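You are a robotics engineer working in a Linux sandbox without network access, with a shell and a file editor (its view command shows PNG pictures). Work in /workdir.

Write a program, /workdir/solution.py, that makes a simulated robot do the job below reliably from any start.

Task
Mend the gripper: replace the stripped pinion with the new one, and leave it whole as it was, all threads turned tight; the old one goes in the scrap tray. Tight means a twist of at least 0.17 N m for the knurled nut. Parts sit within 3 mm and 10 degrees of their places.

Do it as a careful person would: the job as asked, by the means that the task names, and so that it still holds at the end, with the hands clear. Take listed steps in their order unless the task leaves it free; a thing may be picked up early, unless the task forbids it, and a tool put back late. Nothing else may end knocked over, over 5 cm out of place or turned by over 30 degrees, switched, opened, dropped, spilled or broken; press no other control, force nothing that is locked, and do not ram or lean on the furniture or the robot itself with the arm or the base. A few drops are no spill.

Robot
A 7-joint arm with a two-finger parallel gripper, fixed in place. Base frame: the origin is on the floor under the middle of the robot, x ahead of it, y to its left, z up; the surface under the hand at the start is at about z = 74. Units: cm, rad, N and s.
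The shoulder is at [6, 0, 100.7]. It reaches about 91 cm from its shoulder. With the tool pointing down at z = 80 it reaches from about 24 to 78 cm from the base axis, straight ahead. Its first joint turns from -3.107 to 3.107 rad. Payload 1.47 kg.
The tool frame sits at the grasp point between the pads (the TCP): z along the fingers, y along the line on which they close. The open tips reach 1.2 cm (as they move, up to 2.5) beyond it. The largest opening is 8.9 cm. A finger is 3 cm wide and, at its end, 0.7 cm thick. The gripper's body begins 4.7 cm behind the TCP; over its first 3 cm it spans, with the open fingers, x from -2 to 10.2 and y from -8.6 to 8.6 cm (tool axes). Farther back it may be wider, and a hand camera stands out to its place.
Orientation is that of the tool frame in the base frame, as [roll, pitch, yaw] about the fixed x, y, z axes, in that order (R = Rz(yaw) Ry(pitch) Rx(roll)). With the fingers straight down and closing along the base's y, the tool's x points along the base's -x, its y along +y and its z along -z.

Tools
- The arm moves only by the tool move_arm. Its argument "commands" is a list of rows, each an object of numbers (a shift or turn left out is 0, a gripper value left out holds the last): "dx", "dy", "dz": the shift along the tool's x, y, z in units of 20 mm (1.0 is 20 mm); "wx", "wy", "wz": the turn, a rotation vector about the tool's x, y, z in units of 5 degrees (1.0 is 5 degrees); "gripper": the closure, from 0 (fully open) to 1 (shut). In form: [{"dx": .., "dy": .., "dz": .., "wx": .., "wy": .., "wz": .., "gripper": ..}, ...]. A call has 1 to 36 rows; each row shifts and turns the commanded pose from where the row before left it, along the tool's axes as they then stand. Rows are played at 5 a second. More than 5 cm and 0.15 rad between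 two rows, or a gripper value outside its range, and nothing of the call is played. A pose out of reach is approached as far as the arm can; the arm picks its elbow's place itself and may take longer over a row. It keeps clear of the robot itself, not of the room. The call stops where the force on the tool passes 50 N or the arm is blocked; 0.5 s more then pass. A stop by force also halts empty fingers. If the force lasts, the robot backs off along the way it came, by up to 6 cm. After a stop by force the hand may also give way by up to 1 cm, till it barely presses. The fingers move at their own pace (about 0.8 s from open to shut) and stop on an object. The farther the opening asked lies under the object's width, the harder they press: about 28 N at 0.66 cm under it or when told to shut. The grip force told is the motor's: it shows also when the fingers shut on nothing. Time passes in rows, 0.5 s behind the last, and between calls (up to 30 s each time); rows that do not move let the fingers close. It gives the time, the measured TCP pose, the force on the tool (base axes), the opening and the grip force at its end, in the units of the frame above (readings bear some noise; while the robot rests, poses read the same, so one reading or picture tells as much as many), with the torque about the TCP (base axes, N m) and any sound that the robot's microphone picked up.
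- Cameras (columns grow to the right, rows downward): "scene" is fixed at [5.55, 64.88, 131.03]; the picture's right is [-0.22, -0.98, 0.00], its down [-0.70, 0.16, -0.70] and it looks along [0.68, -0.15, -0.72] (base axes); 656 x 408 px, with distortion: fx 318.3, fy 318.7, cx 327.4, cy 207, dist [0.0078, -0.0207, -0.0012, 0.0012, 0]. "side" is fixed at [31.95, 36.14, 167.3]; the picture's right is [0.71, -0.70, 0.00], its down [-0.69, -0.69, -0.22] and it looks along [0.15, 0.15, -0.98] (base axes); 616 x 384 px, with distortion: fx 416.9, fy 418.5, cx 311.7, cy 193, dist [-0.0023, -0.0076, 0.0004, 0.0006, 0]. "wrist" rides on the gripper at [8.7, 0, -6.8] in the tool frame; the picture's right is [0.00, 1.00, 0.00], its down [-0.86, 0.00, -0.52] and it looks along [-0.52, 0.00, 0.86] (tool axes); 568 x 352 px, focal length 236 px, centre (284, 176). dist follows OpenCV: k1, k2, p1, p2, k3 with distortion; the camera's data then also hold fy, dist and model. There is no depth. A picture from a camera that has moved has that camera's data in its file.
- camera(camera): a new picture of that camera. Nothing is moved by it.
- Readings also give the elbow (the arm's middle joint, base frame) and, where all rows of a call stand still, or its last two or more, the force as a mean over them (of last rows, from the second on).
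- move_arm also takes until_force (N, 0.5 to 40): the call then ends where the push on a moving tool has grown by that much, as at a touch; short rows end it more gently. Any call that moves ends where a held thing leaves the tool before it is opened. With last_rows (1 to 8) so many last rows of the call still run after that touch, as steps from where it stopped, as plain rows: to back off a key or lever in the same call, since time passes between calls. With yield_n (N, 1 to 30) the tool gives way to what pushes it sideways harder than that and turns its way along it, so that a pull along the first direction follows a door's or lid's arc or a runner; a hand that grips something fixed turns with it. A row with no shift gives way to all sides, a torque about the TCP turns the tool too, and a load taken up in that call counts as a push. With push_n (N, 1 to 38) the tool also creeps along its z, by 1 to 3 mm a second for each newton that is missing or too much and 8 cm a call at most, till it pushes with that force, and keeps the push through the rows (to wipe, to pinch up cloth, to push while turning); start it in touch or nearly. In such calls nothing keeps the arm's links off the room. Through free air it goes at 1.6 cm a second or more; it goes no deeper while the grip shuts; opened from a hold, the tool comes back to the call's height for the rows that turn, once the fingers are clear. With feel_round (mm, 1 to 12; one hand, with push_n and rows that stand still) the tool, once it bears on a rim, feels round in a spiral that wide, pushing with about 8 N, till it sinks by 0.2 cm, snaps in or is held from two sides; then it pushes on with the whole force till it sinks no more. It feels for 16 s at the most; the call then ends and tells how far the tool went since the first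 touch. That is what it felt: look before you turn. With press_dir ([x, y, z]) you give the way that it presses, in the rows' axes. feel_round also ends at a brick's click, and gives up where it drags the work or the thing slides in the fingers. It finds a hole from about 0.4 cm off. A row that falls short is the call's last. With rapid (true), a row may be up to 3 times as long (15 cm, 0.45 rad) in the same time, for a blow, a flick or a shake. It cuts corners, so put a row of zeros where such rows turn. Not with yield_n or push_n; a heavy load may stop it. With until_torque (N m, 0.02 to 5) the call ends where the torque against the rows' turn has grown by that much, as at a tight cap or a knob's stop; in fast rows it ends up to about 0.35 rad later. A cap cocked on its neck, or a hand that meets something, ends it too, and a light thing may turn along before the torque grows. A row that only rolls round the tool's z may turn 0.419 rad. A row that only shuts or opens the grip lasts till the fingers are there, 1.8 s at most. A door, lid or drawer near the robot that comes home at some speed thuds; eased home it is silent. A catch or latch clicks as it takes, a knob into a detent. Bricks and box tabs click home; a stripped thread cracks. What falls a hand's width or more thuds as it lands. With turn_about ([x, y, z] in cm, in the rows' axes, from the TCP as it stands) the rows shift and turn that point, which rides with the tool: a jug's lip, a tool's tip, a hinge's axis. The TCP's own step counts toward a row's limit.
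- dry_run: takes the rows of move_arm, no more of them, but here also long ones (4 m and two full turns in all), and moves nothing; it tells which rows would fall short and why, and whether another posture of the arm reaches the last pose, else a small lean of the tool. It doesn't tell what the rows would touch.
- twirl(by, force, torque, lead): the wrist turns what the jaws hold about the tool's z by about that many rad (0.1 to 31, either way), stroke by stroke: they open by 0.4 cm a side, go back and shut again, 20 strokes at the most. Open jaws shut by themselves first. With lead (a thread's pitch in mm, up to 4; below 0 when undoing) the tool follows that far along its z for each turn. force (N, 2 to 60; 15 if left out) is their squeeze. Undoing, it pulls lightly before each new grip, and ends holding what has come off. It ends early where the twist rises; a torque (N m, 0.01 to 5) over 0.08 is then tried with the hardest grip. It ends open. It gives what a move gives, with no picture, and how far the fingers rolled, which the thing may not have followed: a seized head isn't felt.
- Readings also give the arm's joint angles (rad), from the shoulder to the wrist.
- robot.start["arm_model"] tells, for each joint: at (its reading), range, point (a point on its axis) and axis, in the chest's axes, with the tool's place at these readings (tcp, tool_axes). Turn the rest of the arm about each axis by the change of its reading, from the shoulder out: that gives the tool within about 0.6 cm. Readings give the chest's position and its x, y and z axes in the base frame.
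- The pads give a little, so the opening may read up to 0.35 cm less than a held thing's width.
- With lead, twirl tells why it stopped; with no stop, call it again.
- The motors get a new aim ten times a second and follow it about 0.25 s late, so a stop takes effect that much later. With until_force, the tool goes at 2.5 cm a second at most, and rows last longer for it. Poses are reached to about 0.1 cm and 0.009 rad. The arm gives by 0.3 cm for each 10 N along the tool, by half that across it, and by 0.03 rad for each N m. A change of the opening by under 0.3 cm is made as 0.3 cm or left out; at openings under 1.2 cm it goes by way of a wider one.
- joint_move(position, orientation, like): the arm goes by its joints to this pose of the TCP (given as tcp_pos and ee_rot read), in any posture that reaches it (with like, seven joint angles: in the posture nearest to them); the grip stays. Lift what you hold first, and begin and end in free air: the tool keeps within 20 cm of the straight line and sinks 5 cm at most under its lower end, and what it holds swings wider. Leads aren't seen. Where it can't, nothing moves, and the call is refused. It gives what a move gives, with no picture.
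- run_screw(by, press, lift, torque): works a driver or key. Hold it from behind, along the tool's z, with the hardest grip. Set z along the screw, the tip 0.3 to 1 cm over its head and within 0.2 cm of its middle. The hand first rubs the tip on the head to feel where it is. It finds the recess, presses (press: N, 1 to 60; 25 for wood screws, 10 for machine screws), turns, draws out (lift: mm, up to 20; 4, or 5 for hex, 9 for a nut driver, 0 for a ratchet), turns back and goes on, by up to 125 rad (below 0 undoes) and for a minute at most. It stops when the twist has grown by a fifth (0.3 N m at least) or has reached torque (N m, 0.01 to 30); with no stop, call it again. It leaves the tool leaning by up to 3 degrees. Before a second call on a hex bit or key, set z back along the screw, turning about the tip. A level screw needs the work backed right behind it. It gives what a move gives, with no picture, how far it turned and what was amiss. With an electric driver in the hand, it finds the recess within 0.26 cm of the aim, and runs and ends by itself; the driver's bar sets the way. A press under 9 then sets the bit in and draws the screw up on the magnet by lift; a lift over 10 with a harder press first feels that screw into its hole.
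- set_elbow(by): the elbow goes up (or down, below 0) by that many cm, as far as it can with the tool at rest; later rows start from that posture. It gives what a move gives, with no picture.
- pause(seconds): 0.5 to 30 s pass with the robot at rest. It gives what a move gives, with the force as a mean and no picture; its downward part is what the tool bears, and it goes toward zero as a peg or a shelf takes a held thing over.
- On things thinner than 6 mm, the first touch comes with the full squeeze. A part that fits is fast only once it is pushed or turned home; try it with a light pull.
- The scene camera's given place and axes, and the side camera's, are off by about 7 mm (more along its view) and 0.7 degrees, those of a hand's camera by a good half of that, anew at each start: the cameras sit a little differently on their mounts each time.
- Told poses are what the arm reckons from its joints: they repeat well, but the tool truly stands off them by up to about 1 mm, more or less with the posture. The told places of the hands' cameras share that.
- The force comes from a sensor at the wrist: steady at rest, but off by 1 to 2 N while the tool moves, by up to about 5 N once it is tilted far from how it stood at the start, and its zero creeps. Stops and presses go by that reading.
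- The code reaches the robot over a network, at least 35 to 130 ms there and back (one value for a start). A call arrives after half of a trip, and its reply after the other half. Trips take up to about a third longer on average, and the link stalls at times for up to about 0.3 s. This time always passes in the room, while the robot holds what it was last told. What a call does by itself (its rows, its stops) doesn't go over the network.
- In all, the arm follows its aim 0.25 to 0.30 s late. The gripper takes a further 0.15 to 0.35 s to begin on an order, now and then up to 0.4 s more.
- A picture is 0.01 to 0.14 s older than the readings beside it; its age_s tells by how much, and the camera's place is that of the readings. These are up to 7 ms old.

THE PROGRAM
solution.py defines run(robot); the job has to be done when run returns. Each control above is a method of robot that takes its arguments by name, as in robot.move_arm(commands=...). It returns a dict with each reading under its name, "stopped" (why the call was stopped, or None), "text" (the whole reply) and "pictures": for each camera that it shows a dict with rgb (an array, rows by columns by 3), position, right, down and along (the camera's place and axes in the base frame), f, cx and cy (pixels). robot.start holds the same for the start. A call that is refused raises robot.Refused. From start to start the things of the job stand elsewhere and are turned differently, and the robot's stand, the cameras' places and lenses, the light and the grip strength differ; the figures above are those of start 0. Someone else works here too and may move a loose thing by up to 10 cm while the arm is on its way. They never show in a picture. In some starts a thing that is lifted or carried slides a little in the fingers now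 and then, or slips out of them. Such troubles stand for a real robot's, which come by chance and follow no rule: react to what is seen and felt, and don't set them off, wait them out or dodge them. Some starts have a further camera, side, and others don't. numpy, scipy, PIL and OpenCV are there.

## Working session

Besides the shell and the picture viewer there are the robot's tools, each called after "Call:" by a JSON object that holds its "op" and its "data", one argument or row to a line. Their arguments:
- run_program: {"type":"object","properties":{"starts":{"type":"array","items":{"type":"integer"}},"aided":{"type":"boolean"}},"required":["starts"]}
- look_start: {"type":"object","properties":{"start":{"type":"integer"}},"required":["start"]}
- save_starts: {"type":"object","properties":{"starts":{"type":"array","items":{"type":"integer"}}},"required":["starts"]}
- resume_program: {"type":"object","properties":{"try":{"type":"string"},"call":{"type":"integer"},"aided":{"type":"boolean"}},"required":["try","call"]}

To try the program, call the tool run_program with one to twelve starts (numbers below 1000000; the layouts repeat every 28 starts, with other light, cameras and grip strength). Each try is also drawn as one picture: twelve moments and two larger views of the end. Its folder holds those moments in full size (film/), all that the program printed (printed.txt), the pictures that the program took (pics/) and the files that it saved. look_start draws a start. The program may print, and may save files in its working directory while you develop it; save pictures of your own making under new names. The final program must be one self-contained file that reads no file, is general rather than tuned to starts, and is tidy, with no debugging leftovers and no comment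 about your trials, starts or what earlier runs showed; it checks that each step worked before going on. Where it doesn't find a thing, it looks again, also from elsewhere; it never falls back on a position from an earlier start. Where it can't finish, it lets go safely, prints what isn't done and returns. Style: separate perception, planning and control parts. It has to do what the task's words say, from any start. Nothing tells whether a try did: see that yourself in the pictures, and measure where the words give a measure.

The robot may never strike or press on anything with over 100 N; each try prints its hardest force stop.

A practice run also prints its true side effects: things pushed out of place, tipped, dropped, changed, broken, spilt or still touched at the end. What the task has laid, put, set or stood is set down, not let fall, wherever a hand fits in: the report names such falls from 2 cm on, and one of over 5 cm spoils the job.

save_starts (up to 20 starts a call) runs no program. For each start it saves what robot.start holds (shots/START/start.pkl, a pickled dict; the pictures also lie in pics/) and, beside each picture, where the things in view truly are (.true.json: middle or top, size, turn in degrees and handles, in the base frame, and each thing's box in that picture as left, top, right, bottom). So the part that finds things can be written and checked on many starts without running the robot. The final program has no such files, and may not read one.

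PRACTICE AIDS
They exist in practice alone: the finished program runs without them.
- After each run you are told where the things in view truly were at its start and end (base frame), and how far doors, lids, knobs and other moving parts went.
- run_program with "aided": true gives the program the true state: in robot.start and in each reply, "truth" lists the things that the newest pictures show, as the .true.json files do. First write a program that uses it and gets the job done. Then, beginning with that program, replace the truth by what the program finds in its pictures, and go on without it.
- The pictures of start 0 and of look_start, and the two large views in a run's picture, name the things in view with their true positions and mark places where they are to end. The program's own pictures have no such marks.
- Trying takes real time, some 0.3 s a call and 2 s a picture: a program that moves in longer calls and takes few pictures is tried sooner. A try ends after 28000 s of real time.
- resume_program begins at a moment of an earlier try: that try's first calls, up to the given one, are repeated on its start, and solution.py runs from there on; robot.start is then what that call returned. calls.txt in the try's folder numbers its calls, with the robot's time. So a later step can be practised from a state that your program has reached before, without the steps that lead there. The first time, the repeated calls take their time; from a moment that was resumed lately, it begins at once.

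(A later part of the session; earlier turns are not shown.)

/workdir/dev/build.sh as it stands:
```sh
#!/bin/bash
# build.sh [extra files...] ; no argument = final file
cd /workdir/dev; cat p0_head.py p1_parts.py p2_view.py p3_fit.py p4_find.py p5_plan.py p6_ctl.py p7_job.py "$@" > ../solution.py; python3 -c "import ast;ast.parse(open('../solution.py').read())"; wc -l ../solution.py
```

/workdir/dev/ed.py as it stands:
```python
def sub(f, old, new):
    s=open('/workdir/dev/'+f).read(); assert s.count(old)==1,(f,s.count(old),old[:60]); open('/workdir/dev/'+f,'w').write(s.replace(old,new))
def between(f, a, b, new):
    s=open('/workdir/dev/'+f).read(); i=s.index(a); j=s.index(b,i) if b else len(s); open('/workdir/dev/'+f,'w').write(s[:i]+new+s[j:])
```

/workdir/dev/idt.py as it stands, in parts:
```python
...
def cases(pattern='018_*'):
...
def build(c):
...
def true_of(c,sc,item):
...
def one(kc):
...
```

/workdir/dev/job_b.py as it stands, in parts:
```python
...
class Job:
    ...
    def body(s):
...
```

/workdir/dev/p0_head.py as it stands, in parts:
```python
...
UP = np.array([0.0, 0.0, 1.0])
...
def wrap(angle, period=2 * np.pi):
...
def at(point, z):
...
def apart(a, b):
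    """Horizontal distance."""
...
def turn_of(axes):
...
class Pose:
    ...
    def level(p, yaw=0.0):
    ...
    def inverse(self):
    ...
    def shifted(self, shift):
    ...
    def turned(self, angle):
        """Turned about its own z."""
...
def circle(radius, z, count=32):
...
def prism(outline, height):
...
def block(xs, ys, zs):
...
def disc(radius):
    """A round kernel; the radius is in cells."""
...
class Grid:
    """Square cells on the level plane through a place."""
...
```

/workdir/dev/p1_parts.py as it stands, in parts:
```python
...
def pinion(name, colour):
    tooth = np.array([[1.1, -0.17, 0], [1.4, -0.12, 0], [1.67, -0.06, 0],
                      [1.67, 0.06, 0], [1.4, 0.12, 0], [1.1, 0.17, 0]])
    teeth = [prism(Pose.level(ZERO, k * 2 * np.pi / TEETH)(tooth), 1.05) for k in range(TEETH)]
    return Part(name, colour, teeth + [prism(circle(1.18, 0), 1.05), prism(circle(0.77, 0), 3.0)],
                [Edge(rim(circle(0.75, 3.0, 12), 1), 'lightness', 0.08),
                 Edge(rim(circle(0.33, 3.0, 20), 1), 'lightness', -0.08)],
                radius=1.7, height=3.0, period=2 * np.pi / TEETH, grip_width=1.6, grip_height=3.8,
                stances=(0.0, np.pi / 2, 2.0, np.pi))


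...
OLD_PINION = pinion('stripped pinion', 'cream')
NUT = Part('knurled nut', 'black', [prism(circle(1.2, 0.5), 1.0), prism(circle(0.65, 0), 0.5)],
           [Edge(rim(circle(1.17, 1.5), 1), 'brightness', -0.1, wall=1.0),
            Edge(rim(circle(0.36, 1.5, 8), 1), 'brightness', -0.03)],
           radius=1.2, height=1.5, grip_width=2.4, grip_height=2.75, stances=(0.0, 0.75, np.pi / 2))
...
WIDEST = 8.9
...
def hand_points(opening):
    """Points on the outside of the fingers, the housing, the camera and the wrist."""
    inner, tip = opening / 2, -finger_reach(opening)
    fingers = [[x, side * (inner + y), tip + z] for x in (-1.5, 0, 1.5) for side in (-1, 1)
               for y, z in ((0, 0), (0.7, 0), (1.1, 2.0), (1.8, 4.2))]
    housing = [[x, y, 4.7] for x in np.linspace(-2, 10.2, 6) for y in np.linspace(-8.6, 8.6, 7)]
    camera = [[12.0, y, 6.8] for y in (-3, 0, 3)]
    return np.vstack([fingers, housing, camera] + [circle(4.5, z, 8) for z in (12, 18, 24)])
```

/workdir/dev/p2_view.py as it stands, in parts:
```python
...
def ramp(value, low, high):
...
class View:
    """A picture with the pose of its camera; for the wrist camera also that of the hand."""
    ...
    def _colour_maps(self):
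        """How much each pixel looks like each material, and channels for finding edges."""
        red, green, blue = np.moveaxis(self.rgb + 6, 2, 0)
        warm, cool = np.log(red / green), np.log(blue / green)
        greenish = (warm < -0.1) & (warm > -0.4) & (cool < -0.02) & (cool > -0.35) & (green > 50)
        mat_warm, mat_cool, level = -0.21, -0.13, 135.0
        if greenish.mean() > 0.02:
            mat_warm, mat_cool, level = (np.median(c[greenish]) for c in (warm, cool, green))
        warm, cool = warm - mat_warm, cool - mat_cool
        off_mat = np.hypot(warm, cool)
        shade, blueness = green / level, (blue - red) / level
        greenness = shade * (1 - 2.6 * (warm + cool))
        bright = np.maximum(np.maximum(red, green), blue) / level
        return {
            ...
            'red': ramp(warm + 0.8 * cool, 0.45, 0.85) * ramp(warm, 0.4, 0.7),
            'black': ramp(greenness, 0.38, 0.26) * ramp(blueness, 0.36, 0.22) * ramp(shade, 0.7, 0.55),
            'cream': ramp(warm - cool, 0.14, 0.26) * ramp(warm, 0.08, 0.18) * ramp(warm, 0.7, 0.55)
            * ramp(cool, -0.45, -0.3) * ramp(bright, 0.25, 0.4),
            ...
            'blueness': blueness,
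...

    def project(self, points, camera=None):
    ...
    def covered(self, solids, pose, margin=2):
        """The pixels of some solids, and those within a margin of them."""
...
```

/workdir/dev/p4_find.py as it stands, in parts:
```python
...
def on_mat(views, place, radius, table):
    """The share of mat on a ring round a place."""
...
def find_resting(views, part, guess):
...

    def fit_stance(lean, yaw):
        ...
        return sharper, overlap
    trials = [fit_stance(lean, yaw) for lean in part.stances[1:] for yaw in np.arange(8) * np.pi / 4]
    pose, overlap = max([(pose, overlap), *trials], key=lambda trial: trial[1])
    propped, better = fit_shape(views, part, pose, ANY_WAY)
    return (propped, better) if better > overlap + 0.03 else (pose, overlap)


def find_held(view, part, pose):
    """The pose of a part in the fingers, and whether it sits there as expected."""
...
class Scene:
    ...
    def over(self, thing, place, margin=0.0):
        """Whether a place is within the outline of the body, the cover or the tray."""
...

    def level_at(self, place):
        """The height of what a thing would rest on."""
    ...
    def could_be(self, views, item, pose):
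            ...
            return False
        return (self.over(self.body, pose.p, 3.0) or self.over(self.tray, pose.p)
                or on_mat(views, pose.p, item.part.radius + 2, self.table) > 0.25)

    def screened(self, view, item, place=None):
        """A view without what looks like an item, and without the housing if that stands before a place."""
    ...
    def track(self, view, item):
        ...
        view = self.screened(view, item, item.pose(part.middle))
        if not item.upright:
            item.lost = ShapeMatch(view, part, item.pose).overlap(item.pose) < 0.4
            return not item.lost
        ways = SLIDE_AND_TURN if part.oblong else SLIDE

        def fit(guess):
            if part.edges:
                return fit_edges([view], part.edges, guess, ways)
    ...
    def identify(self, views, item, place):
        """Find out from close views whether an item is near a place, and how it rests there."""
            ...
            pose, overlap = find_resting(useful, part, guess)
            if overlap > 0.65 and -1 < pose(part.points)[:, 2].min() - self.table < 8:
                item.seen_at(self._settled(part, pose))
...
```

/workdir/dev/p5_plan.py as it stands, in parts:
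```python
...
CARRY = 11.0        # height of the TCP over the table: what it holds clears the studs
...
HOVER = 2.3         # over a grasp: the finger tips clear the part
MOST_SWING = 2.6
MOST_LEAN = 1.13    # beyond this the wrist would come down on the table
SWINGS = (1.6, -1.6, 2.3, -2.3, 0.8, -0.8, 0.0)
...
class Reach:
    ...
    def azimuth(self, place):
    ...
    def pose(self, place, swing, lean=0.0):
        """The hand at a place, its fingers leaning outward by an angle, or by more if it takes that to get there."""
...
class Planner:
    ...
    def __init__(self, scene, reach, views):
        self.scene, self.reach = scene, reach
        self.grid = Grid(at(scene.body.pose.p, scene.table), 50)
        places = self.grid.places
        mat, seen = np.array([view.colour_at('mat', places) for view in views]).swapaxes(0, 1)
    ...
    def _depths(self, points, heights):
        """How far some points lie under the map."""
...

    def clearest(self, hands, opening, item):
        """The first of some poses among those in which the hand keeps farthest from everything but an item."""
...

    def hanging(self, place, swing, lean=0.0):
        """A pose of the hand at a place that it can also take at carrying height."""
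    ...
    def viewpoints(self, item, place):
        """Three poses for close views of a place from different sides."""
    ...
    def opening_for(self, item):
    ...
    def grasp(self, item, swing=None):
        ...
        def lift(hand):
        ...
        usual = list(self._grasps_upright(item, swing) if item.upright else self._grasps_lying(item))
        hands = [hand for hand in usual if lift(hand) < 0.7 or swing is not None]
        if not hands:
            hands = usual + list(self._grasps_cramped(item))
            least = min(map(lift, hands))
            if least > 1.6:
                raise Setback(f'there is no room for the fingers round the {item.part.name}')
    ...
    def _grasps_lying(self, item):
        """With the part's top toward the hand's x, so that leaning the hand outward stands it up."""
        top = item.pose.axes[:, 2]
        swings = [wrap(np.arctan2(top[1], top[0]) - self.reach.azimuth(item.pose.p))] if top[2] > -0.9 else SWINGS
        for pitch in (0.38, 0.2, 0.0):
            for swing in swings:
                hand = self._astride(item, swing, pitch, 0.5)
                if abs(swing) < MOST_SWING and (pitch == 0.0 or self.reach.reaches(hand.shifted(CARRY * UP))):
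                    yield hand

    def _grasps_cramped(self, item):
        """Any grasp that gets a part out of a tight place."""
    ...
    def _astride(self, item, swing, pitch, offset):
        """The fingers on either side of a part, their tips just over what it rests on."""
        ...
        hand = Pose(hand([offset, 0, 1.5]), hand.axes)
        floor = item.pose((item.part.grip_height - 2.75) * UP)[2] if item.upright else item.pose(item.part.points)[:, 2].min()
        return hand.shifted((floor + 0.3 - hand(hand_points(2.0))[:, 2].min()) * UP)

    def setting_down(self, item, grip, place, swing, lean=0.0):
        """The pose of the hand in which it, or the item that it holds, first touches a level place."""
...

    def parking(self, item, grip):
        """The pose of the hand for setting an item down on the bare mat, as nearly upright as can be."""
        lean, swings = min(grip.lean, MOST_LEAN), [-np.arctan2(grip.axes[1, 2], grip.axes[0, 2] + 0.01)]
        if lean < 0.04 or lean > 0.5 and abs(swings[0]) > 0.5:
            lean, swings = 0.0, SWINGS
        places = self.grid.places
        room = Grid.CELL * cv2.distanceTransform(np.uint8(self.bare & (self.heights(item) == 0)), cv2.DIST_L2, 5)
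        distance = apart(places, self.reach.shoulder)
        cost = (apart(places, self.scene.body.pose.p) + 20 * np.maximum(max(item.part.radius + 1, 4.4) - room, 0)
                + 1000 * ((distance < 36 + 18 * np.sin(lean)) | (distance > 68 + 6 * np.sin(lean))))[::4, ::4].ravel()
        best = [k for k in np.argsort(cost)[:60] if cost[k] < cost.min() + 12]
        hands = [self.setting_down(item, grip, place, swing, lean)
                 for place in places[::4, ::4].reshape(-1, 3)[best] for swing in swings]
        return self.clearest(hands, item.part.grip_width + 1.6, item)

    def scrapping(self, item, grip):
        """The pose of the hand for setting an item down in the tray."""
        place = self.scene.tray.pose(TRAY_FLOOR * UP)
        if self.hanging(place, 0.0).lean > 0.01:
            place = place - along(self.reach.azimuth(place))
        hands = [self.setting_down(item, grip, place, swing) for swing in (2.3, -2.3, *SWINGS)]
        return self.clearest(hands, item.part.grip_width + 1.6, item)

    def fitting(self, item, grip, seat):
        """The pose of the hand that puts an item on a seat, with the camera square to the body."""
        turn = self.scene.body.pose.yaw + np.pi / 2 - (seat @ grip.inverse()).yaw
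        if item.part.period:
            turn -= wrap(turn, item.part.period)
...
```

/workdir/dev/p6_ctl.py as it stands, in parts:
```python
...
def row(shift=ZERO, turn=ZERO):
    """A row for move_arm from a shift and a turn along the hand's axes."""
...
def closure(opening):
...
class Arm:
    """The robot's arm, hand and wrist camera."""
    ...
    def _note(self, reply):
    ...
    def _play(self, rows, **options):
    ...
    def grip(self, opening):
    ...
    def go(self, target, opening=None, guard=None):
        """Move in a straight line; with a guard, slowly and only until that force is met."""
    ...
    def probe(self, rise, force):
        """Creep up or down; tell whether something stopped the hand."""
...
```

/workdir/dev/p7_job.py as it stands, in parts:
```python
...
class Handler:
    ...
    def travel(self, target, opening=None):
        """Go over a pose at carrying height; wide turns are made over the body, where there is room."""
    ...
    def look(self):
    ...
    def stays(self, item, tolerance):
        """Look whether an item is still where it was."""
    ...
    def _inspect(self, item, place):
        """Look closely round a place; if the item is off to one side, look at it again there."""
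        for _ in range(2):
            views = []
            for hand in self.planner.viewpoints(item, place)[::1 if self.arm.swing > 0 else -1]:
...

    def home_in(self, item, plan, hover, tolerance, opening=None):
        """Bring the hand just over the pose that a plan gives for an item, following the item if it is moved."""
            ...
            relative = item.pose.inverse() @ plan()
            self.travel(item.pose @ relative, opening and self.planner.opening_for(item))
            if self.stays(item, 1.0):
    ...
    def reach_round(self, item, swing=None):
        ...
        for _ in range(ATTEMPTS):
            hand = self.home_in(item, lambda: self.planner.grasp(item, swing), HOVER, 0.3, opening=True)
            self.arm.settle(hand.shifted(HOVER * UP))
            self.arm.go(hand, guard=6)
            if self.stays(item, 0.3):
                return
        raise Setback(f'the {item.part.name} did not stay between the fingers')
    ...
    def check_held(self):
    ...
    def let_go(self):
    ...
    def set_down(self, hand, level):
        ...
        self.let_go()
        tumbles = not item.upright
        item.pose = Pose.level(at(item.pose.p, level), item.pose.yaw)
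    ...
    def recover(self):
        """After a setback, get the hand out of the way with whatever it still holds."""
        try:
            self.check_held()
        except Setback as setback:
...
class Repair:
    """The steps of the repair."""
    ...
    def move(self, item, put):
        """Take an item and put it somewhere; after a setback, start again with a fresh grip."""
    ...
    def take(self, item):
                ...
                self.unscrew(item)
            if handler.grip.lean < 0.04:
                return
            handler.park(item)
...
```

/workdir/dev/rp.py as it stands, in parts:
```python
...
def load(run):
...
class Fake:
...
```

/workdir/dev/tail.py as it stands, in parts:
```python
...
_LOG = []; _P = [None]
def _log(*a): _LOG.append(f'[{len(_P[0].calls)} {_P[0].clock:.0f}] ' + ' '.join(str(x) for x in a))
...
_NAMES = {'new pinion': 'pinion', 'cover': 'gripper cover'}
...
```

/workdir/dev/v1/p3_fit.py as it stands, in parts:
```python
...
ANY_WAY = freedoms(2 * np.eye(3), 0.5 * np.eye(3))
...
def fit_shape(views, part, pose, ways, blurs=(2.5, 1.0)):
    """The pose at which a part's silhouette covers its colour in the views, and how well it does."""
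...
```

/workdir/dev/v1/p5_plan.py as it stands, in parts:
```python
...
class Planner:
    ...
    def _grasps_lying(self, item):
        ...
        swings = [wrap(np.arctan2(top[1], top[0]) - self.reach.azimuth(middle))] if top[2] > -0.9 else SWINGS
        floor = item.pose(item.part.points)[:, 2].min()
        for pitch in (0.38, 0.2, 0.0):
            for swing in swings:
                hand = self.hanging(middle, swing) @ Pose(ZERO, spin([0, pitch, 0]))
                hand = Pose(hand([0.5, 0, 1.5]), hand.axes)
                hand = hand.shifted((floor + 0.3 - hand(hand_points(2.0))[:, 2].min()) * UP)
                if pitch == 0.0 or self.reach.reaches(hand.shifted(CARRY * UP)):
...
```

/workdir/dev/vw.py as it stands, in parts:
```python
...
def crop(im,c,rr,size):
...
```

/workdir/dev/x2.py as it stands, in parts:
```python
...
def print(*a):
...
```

```bash
cd /workdir/dev; python3 - <<'EOF'
from ed import *
sub('p2_view.py',"""ramp(greenness, 0.38, 0.26) * ramp(blueness, 0.36, 0.22) * ramp(shade, 0.7, 0.55),""","""ramp(greenness, 0.38, 0.26) * ramp(blueness, 0.36, 0.22) * ramp(shade, 0.7, 0.55)
            * ramp(warm - cool, 0.6, 0.4),""")
sub('p1_parts.py',"stances=(0.0, np.pi / 2, 2.0, np.pi))","stances=(0.0, 0.8, np.pi / 2, 2.0, np.pi))")
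sub('p1_parts.py',"[circle(4.5, z, 8) for z in (12, 18, 24)]","[circle(4.5, z, 12) for z in range(9, 28, 3)]")
between('p4_find.py',"    trials = [fit_stance","def find_held","""    trials = [fit_stance(lean, yaw) for lean in part.stances[1:] for yaw in np.arange(8) * np.pi / 4]
    trials = sorted([(pose, overlap), *trials], key=lambda trial: -trial[1])
    propped = max((fit_shape(views, part, pose, ANY_WAY) for pose, _ in trials[:4]), key=lambda trial: trial[1])
    return propped if propped[1] > trials[0][1] + 0.03 else trials[0]


""")
sub('p4_find.py',"""        return (self.over(self.body, pose.p, 3.0) or self.over(self.tray, pose.p)
                or on_mat(views, pose.p, item.part.radius + 2, self.table) > 0.25)
""","""        return self.at_work(pose.p) or on_mat(views, pose.p, item.part.radius + 2, self.table) > 0.25
""")
sub('p4_find.py',"""    def level_at(self, place):""","""    def at_work(self, place):
        \"\"\"Whether a place is by the body or in the tray, where no stray things lie.\"\"\"
        return self.over(self.body, place, 3.0) or self.over(self.tray, place)

    def level_at(self, place):""")
sub('p4_find.py',"""            if overlap > 0.65 and -1 < pose(part.points)[:, 2].min() - self.table < 8:""","""            foot = pose(part.points)[:, 2].min() - self.table
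            if overlap > (0.55 if self.at_work(pose.p) else 0.65) and -1 < foot < 8:""")
sub('p5_plan.py',"MOST_LEAN = 1.13    # beyond","MOST_LEAN = 0.95    # beyond")
sub('p5_plan.py',"""        self.scene, self.reach = scene, reach
""","""        self.scene, self.reach = scene, reach
        self.failures = []      # poses of the hand at which something went wrong
""")
between('p5_plan.py',"    def clearest","    def hanging","""    def _nearness(self, opening, item):
        \"\"\"A measure, for poses of the hand, of how close it comes to anything but an item.\"\"\"
        heights, outside = self.heights(item), hand_points(opening)
        margins = [(cv2.dilate(heights, disc(margin / Grid.CELL)), weight)
                   for margin, weight in ((0.0, 30), (0.8, 5), (2.0, 1))]
        return lambda hand: sum(weight * np.sum(self._depths(hand(outside), grown) > 0) for grown, weight in margins)

    def clearest(self, hands, opening, item):
        return min(hands, key=self._nearness(opening, item))

    def _failed_at(self, hand, distance):
        return any(apart(hand.p, other.p) < distance and abs(hand.p[2] - other.p[2]) < 3
                   and np.linalg.norm(turn_of(hand.axes.T @ other.axes)) < 0.15 for other in self.failures)

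""")
sub('p5_plan.py',"""        hands = [hand for hand in usual if lift(hand) < 0.7 or swing is not None]
        if not hands:
            hands = usual + list(self._grasps_cramped(item))
            least = min(map(lift, hands))
""","""        hands = [hand for hand in usual if swing is not None
                 or lift(hand) < 0.7 and (item.upright or not self._failed_at(hand, 1.0))]
        if not hands:
            hands = [hand for hand in (*usual, *self._grasps_cramped(item)) if not self._failed_at(hand, 1.0)]
            least = min(map(lift, hands))
""")
between('p5_plan.py',"""        top = item.pose.axes[:, 2]
        swings = [wrap(np.arctan2""","""                if abs(swing) < MOST_SWING and (pitch""","""        top = item.pose.axes[:, 2]
        swings, offset = [wrap(np.arctan2(top[1], top[0]) - self.reach.azimuth(item.pose.p))], 0.5
        if top[2] < -0.9:
            swings, offset = SWINGS, -0.5
        for pitch in (0.38, 0.2, 0.0):
            for swing in swings:
                hand = self._astride(item, swing, pitch, offset)
""")
between('p5_plan.py',"""        floor = item.pose((item.part.grip_height""","""    def setting_down""","""        floor = item.pose(item.part.points)[:, 2].min()
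        if item.upright:
            floor = item.pose((item.part.grip_height - NUT.grip_height) * UP)[2]
        return hand.shifted((floor + 0.25 - hand(hand_points(2.0))[:, 2].min()) * UP)

""")
between('p5_plan.py',"    def parking","    def scrapping",'''    def parking(self, item, grip):
        """The pose of the hand for setting an item down on the bare mat.

        The item is stood up as far as can be; if the grip is wrong for that, it is laid ready for a better one.
        """
        top = np.arctan2(grip.axes[1, 2], grip.axes[0, 2] + 0.01)
        lean, swings, regrasp = min(grip.lean, MOST_LEAN), [-top], 0.0
        if lean < 0.04:
            lean, swings = 0.0, SWINGS
        elif lean > 0.5 and abs(top) > 0.5:
            lean, swings, regrasp = 0.0, [s for s in wrap(np.array(SWINGS) - top) if abs(s) < MOST_SWING], top
        hands = [self.setting_down(item, grip, place, swing, lean)
                 for place in self._free_places(item, lean) for swing in swings]
        nearness = self._nearness(item.part.grip_width + 1.6, item)
        return min(hands, key=lambda h: nearness(h) + nearness(h.turned(regrasp)) + 1e4 * self._failed_at(h, 4.0))

    def _free_places(self, item, lean):
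        """Places on the bare mat, the nearest to the body first; a leaning hand needs a wider choice."""
        places = self.grid.places[::4, ::4].reshape(-1, 3)
        room = cv2.distanceTransform(np.uint8(self.bare & (self.heights(item) == 0)), cv2.DIST_L2, 5)
        lacking = np.maximum(max(item.part.radius + 1, 4.4) - Grid.CELL * room[::4, ::4].ravel(), 0)
        distance = apart(places, self.reach.shoulder)
        in_reach = (distance > 36 + 22 * np.sin(lean)) & (distance < 68 + 6 * np.sin(lean))
        cost = apart(places, self.scene.body.pose.p) + 20 * lacking + 1000 * ~in_reach
        return [places[k] for k in np.argsort(cost)[:int(60 + 150 * lean)] if cost[k] < cost.min() + 12 + 10 * lean]

''')
between('p7_job.py',"""        for _ in range(2):
            views = []""","    def home_in","""        if not self.scene.identify(self._views_of(item, place), item, place):
            return False
        if apart(item.pose.p, place) > 5:
            self.scene.identify(self._views_of(item, item.pose.p), item, item.pose.p)
        return True

    def _views_of(self, item, place):
        views = []
        for hand in self.planner.viewpoints(item, place)[::1 if self.arm.swing > 0 else -1]:
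            self.travel(hand)
            views.append(self.look())
        return views

""")
sub('p7_job.py',"""    def home_in(self, item, plan, hover, tolerance, opening=None):""","""    def home_in(self, item, plan, hover, tolerance):""")
sub('p7_job.py',"opening and self.planner.opening_for(item))","None if self.held else self.planner.opening_for(item))")
sub('p7_job.py',", HOVER, 0.3, opening=True)",", HOVER, 0.3)")
sub('p7_job.py',"""            self.arm.go(hand, guard=6)
            if self.stays(item, 0.3):
""","""            if not item.upright:
                if self.arm.probe(hand.p[2] - self.arm.pose.p[2], 3):
                    self.arm.probe(0.2, 6)
                return
            self.arm.go(hand, guard=6)
            if self.stays(item, 0.3):
""")
sub('p7_job.py',"tumbles = not item.upright","tumbles = item.pose.lean > 0.1")
sub('p7_job.py',"""        \"\"\"After a setback, get the hand out of the way with whatever it still holds.\"\"\"
""","""        \"\"\"After a setback, get the hand out of the way with whatever it still holds.\"\"\"
        self.planner.failures.append(self.arm.pose)
""")
sub('p7_job.py',"""            if handler.grip.lean < 0.04:
""","""            if handler.grip.lean < 0.04 or item is self.scene.old_pinion:
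""")
EOF
OMP_NUM_THREADS=1 OPENBLAS_NUM_THREADS=1 python3 idt.py '019_*' | cut -c1-150 | awk '{ if ($0 !~ /tilt 0 \| lean 0 /) print }'
```

```text
 0 start12:103 n1          0.1s True  true local [-15.6  -1.1  -3.7] off 5.7 tilt 180 | lean 180 err [ 0.06 -0.04 -0.11] low 0.00
 1 start12:113 n1          0.1s True  true local [-15.6  -1.1  -3.7] off 0.1 tilt 180 | lean 180 err [ 0.06 -0.05 -0.11] low 0.00
 2 start12:129 n1          0.1s True  true local [-11.8   2.5  -3.7] off 5.2 tilt 180 | lean 180 err [ 0.06 -0.01 -0.11] low 0.00
 3 start12:139 n1          0.1s True  true local [-11.8   2.5  -3.7] off 0.1 tilt 180 | lean 180 err [ 0.06 -0.02 -0.11] low 0.00
 4 start12:170 n1          0.6s True  true local [ -5.3 -15.1  -3.2] off 0.6 tilt 90 | lean 90 err [-0.06 -0.15 -0.06] low 0.00
 5 start12:250 old_pinion  2.5s True  true local [-1.8 -0.1  1. ] off 1.8 tilt 51 | lean 46 err [-0.27  0.27  0.32] low 3.10
10 start17:142 n1          0.1s True  true local [ 8.7 -2.  -3. ] off 5.2 tilt 135 | lean 0 err [ 0.16 -0.13  0.53] low 0.00
11 start17:152 n1          0.1s True  true local [ 8.7 -2.  -3. ] off 0.2 tilt 135 | lean 0 err [ 0.19 -0.15  0.53] low 0.00
12 start17:172 n1          0.6s True  true local [ 8.7 -2.  -3. ] off 1.8 tilt 135 | lean 0 err [ 0.21 -0.23  0.53] low 0.00
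13 start17:209 n1          0.1s True  true local [ 8.7 -2.  -3. ] off 1.3 tilt 135 | lean 0 err [ 0.18 -0.15  0.53] low 0.00
15 start19:186 new_pinion  1.8s True  true local [ 14.1 -13.9  -3. ] off 1.8 tilt 115 | lean 115 err [ 0.25 -0.31 -0.46] low 0.00
18 start19:282 cover       0.5s True  true local [ 0.  -0.   1.3] off 0.1 tilt 6 | lean 5 err [ 0.02 -0.09  0.02] low 4.30
19 start19:353 n0          0.8s True  true local [-5.   9.3 -3.1] off 2.0 tilt 90 | lean 90 err [ 0.15  0.2  -0.02] low 0.00
20 start19:384 n0          0.7s True  true local [-4.5 11.2 -3.1] off 0.8 tilt 90 | lean 90 err [-0.01 -0.06 -0.02] low 0.00
26 start20:426 n1          0.1s True  true local [-3.5  2.3  1.1] off 3.1 tilt 180 | lean 180 err [ 0.02  0.   -0.04] low 4.70
27 start20:456 n1          0.7s True  true local [11.7  8.6 -3.1] off 0.6 tilt 90 | lean 90 err [-0.16 -0.14  0.01] low 0.00
30 start23:66 n0          0.6s True  true local [ 4.2 -1.8  1.6] off 2.3 tilt 90 | lean 90 err [ 0.15 -0.22 -0.01] low 4.70
31 start23:96 n0          0.7s True  true local [ 0.2 11.9 -3.1] off 0.9 tilt 90 | lean 90 err [ 0.09  0.02 -0.01] low 0.00
32 start23:130 n0          0.7s True  true local [ 0.  11.6 -3.1] off 0.7 tilt 90 | lean 90 err [ 0.03 -0.08 -0.01] low 0.00
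33 start23:164 n0          0.7s True  true local [ 0.1 11.6 -3.1] off 0.7 tilt 90 | lean 90 err [ 0.05 -0.04 -0.01] low 0.00
34 start23:193 n0          0.7s True  true local [-0.1 11.6 -3.1] off 0.8 tilt 90 | lean 90 err [ 0.05 -0.   -0.01] low 0.00
35 start23:229 n0          0.7s True  true local [ 3.4 11.8 -3.1] off 0.7 tilt 90 | lean 90 err [-0.    0.01 -0.01] low 0.00
36 start23:263 n0          0.7s True  true local [ 3.4 12.  -3.1] off 0.8 tilt 90 | lean 90 err [-0.02  0.07 -0.01] low 0.00
37 start23:291 n0          0.7s True  true local [ 3.5 12.  -3.1] off 0.9 tilt 90 | lean 90 err [ 0.09 -0.01 -0.01] low 0.00
38 start23:414 old_pinion  2.5s True  true local [0.2 1.4 1.8] off 1.4 tilt 20 | lean 22 err [0.35 0.07 0.3 ] low 3.94
39 start23:443 old_pinion  1.8s True  true local [-17.8   6.6  -3.2] off 1.5 tilt 104 | lean 115 err [-0.49 -0.36 -0.26] low -0.39
40 start23:477 old_pinion  2.0s False true local [11.5 -8.1 -3.2] off 1.4 tilt 105
41 start23:514 old_pinion  1.9s False true local [11.5 -8.1 -3.2] off 0.4 tilt 105
46 start27:348 n0          0.8s True  true local [4.8 1.2 1.4] off 1.3 tilt 28 | lean 43 err [-0.09 -0.18 -0.22] low 4.70
51 start4:204 old_pinion  2.3s True  true local [ 2.8 -0.8  0.6] off 2.8 tilt 87 | lean 90 err [-0.17 -0.15  0.07] low 3.18
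56 start4:480 n1          0.7s True  true local [ 5.4 12.8 -3.1] off 1.4 tilt 90 | lean 90 err [-0.11  0.03  0.02] low 0.00
60 start5:273 cover       0.6s True  true local [-0.1 -0.4  2.4] off 0.4 tilt 26 | lean 26 err [-0.27 -0.19  0.49] low 4.30
64 start6:170 old_pinion  2.3s True  true local [ 2.8 -0.4  0.7] off 2.8 tilt 87 | lean 90 err [ 0.19 -0.32  0.01] low 3.29
72 start9:375 n0          0.1s True  true local [-3.9 -0.2  1. ] off 4.0 tilt 180 | lean 180 err [-0.04  0.03 -0.11] low 4.70
73 start9:408 n0          0.1s True  true local [13.8 -1.5 -3.7] off 2.5 tilt 180 | lean 180 err [-0.02 -0.   -0.11] low 0.00
74 start9:434 n0          0.1s True  FALSE [48.423 36.469 75.564]
75 start9:463 n0          0.1s True  FALSE [48.277 36.866 75.564]
76 start9:487 n0          0.1s True  true local [12.5 -0.9 -3.7] off 0.4 tilt 180 | lean 180 err [-0.05 -0.   -0.11] low 0.00
```

```bash
cd /workdir/dev; cat > t23.py <<'EOF'
from idt import *
from vw import crop
import sys
C=cases(sys.argv[1]); tiles=[]
for k in map(int,sys.argv[2:]):
    c=C[k]; sc,item,views=build(c); t=true_of(c,sc,item); row_=[]
    for v in views:
        p=v.project(np.array(t['centre'])); v=sc.screened(v,item,np.array(t['centre']))
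        m=np.dstack([v.maps[item.part.colour]*255]*3); m[v.hidden]=m[v.hidden]*0.5+[0,0,110]
        row_.append(np.hstack([crop(np.clip(v.rgb,0,255).astype(np.uint8),p,45,220),crop(m.astype(np.uint8),p,45,220)]))
    tiles.append(np.hstack(row_))
cv2.imwrite('/tmp/a.png',np.vstack(tiles)[...,::-1])
EOF
python3 t23.py '019_*' 39 40 5 38 51 6
```

```text
(no output)
```

View /tmp/a.png

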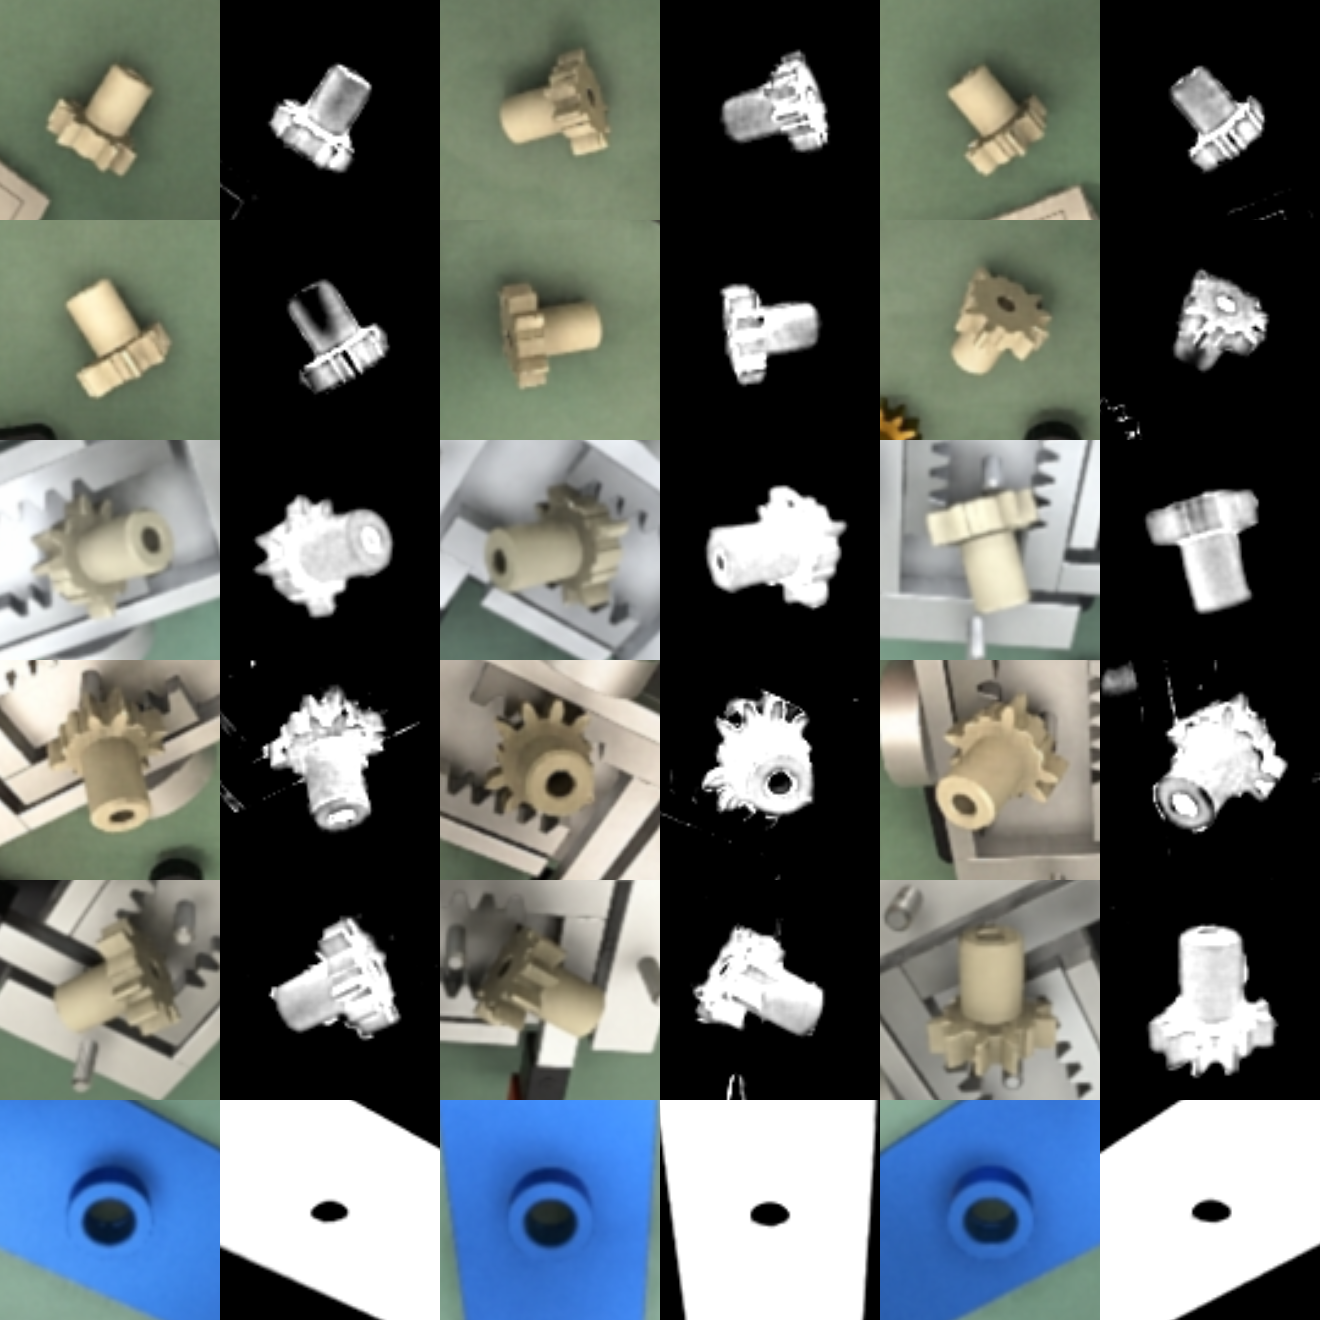

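```bash
cd /workdir/dev; cat > t24.py <<'EOF'
from rp import *
import glob
def wc(v):
    red, green, blue = np.moveaxis(v.rgb + 6, 2, 0)
    warm, cool = np.log(red / green), np.log(blue / green)
    g = (warm < -0.1) & (warm > -0.4) & (cool < -0.02) & (cool > -0.35) & (green > 50)
    return warm-np.median(warm[g]), cool-np.median(cool[g]), green/np.median(green[g])
for d in sorted(glob.glob('/workdir/runs/01[67]_*')):
    st,calls=load(d.split('/')[-1]); arm=Arm(Fake(st,calls)); 
    for i,(n,k,r) in enumerate(calls):
        if n!='camera': arm._note(r); continue
        T={t['name']:t for t in r.get('truth',[])}
        if 'stripped pinion' in T and 'gripper cover' in T and 'gripper body' in T and apart(T['gripper cover']['centre'],np.array(T['stripped pinion']['centre']))>8 and apart(arm.pose.p,np.array(T['stripped pinion']['centre']))<0.5 and arm.opening>2.5:
            v=View(r['pictures']['wrist'],arm.pose,arm.mount,arm.opening); w,c,s=wc(v); t=T['stripped pinion']; p=Pose.level(np.array(t['centre'])-1.5*UP,np.radians(T['gripper body']['yaw']))
            hub=cv2.erode(np.uint8(v.covered([prism(circle(0.77,0),3.0)],p,0)),disc(6))>0
            met=(cv2.erode(np.uint8(v.covered([block((-6,6),(-3,3),(1.1,))],p,0)),disc(8))>0)&~v.covered(OLD_PINION.solids,p,12)&~v.hidden&(s>0.4)
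            q=lambda x,m:np.round(np.percentile(x[m],[5,50,95]),2)
            print(d[-11:],'hub d',q(w-c,hub),'w',q(w,hub),'c',q(c,hub),'| metal d',q(w-c,met),'c',q(c,met)); break
EOF
python3 t24.py
```

```text
/016_start0 hub d [0.23 0.28 0.35] w [0.24 0.24 0.27] c [-0.08 -0.03  0.  ] | metal d [0.04 0.08 0.09] c [0.1  0.12 0.15]
016_start16 hub d [0.25 0.27 0.29] w [0.23 0.24 0.25] c [-0.05 -0.04 -0.  ] | metal d [0.04 0.07 0.19] c [0.08 0.12 0.14]
016_start17 hub d [0.19 0.26 0.35] w [0.22 0.24 0.27] c [-0.07 -0.02  0.03] | metal d [0.03 0.07 0.09] c [0.1  0.13 0.15]
016_start18 hub d [0.18 0.26 0.31] w [0.23 0.25 0.27] c [-0.06 -0.01  0.05] | metal d [0.03 0.07 0.16] c [0.07 0.13 0.15]
016_start19 hub d [0.23 0.27 0.3 ] w [0.23 0.24 0.25] c [-0.06 -0.03  0.01] | metal d [0.03 0.06 0.09] c [0.12 0.13 0.15]
/016_start2 hub d [0.23 0.27 0.3 ] w [0.23 0.24 0.25] c [-0.05 -0.03  0.01] | metal d [0.05 0.08 0.16] c [0.09 0.11 0.13]
016_start20 hub d [0.23 0.27 0.34] w [0.23 0.24 0.27] c [-0.07 -0.02  0.01] | metal d [0.   0.08 0.11] c [0.09 0.12 0.16]
016_start21 hub d [0.23 0.28 0.32] w [0.22 0.23 0.25] c [-0.07 -0.05 -0.  ] | metal d [0.04 0.06 0.08] c [0.1  0.12 0.14]
016_start22 hub d [0.24 0.27 0.32] w [0.23 0.24 0.26] c [-0.06 -0.03 -0.  ] | metal d [0.05 0.08 0.1 ] c [0.1  0.11 0.14]
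016_start23 hub d [0.14 0.25 0.32] w [0.21 0.23 0.25] c [-0.07 -0.02  0.09] | metal d [-0.06  0.07  0.11] c [0.09 0.12 0.2 ]
016_start24 hub d [0.25 0.27 0.29] w [0.23 0.25 0.26] c [-0.05 -0.03  0.  ] | metal d [0.03 0.08 0.23] c [0.07 0.12 0.14]
/017_start1 hub d [0.21 0.26 0.3 ] w [0.22 0.24 0.25] c [-0.06 -0.02  0.02] | metal d [0.04 0.08 0.1 ] c [0.09 0.12 0.14]
017_start10 hub d [0.11 0.26 0.31] w [0.21 0.25 0.26] c [-0.05 -0.02  0.1 ] | metal d [0.05 0.07 0.09] c [0.11 0.13 0.14]
017_start11 hub d [0.2  0.29 0.32] w [0.22 0.24 0.25] c [-0.07 -0.04  0.02] | metal d [0.02 0.05 0.07] c [0.11 0.13 0.15]
017_start15 hub d [-0.    0.22  0.3 ] w [0.17 0.22 0.23] c [-0.07  0.01  0.18] | metal d [-0.02  0.06  0.09] c [0.09 0.12 0.19]
017_start25 hub d [0.24 0.29 0.31] w [0.24 0.25 0.26] c [-0.06 -0.04  0.  ] | metal d [0.03 0.08 0.1 ] c [0.11 0.12 0.16]
017_start26 hub d [0.23 0.28 0.34] w [0.23 0.24 0.26] c [-0.09 -0.03 -0.  ] | metal d [0.05 0.08 0.1 ] c [0.09 0.11 0.14]
017_start27 hub d [0.23 0.26 0.34] w [0.23 0.23 0.25] c [-0.08 -0.02  0.  ] | metal d [0.03 0.08 0.11] c [0.08 0.11 0.16]
/017_start3 hub d [0.23 0.27 0.32] w [0.23 0.24 0.25] c [-0.07 -0.04  0.  ] | metal d [0.03 0.07 0.09] c [0.1  0.12 0.17]
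/017_start4 hub d [0.22 0.27 0.32] w [0.23 0.24 0.26] c [-0.07 -0.03  0.01] | metal d [0.01 0.07 0.11] c [0.09 0.12 0.17]
/017_start7 hub d [0.2  0.29 0.33] w [0.2  0.24 0.25] c [-0.09 -0.05  0.  ] | metal d [0.04 0.05 0.07] c [0.11 0.13 0.14]
/017_start8 hub d [0.24 0.29 0.33] w [0.23 0.25 0.27] c [-0.07 -0.04  0.  ] | metal d [0.04 0.06 0.1 ] c [0.11 0.13 0.15]
/017_start9 hub d [0.21 0.27 0.33] w [0.22 0.24 0.26] c [-0.08 -0.03  0.02] | metal d [0.04 0.08 0.1 ] c [0.1  0.12 0.14]
```

```bash
cd /workdir/dev; python3 - <<'EOF'
from ed import *
sub('p2_view.py',"ramp(warm - cool, 0.14, 0.26)","ramp(warm - cool, 0.11, 0.19)")
EOF
cat > x3.py <<'EOF'

# ---- drop episodes (development only)
_print0 = print
def print(*a): _log('PRINT', *a)
def _truth_of(s, item, near):
    L = [x for x in _P[0].truth or [] if x['name'] == _NAMES.get(item.part.name, item.part.name) and 'centre' in x]
    if item.part is NUT:
        twin = [n for n in s.scene.nuts if n is not item][0]
        L = [t for t in L if twin.lost or np.linalg.norm(t['centre'] - twin.pose(0.75 * UP)) > 1.2]
    if not L: return '?'
    t = min(L, key=lambda t: apart(t['centre'], near))
    return f"{s.scene.body.pose.inverse()(t['centre']).round(1).tolist()} {t['tilt']}"
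def _episode(s, item, rng, put):
    h, arm = s.handler, s.arm
    def drop(item):
        body = s.scene.body.pose
        while True:
            place = body([rng.uniform(-9, 9), rng.uniform(-8, 8), 0]) if rng.random() < 0.6 else body([rng.uniform(-6, 6), rng.uniform(-2, 2), 0])
            if apart(place, arm.reach.shoulder) > 42: break
        h.travel(arm.reach.pose(at(place, s.scene.table + CARRY), rng.uniform(-1.8, 1.8), rng.uniform(0.1, 0.55) if not item.part.oblong else 0.1))
        arm._play([closure(arm.opening + 1.5), row(), row(), row(), row(1.5 * UP), row(), closure(0)])
        try: h.check_held()
        except Setback: pass
        arm.go(arm.reach.pose(arm.pose.p, arm.swing), WIDEST); arm.look()
    s.move(item, drop); n = len(_P[0].calls); state = _truth_of(s, item, item.pose.p); _log('DROP', item.part.name, state); k = len(_LOG)
    try:
        s.move(item, put); arm.look(); out = 'ok ' + _truth_of(s, item, item.pose.p); ok = True
    except (Hopeless, Setback) as e:
        out = f'FAILED {e}'; ok = False
    builtins.print(f'{n}-{len(_P[0].calls)} {item.part.name[:3]} {state} ->', out, [l.split('again: ')[1][:28] for l in _LOG[k:] if 'again: ' in l] or '')
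    if not ok:
        if h.held: h.let_go()
        item.lost = True; h.recover()
    return ok
def _run(robot):
    arm = Arm(robot); s = Repair(arm); sc, h = s.scene, s.handler; rng = np.random.default_rng(int(abs(sc.body.pose.p[0]) * 1e4) + SALT)
    for item, count in ((sc.nuts[0], PLAN[0]), (sc.nuts[1], PLAN[0]), (sc.cover, PLAN[1]), (sc.old_pinion, PLAN[2]), (sc.new_pinion, PLAN[3])):
        put = s.scrap if item is sc.old_pinion else h.park
        if not count: s.move(item, put)
        for _ in range(count):
            if len(robot.calls) > 800: return
            if not _episode(s, item, rng, put):
                if item is sc.cover: return
                break
SALT = 0; PLAN = (2, 0, 1, 3)
EOF
./build.sh tail.py x3.py
```

```text
1621 ../solution.py
```

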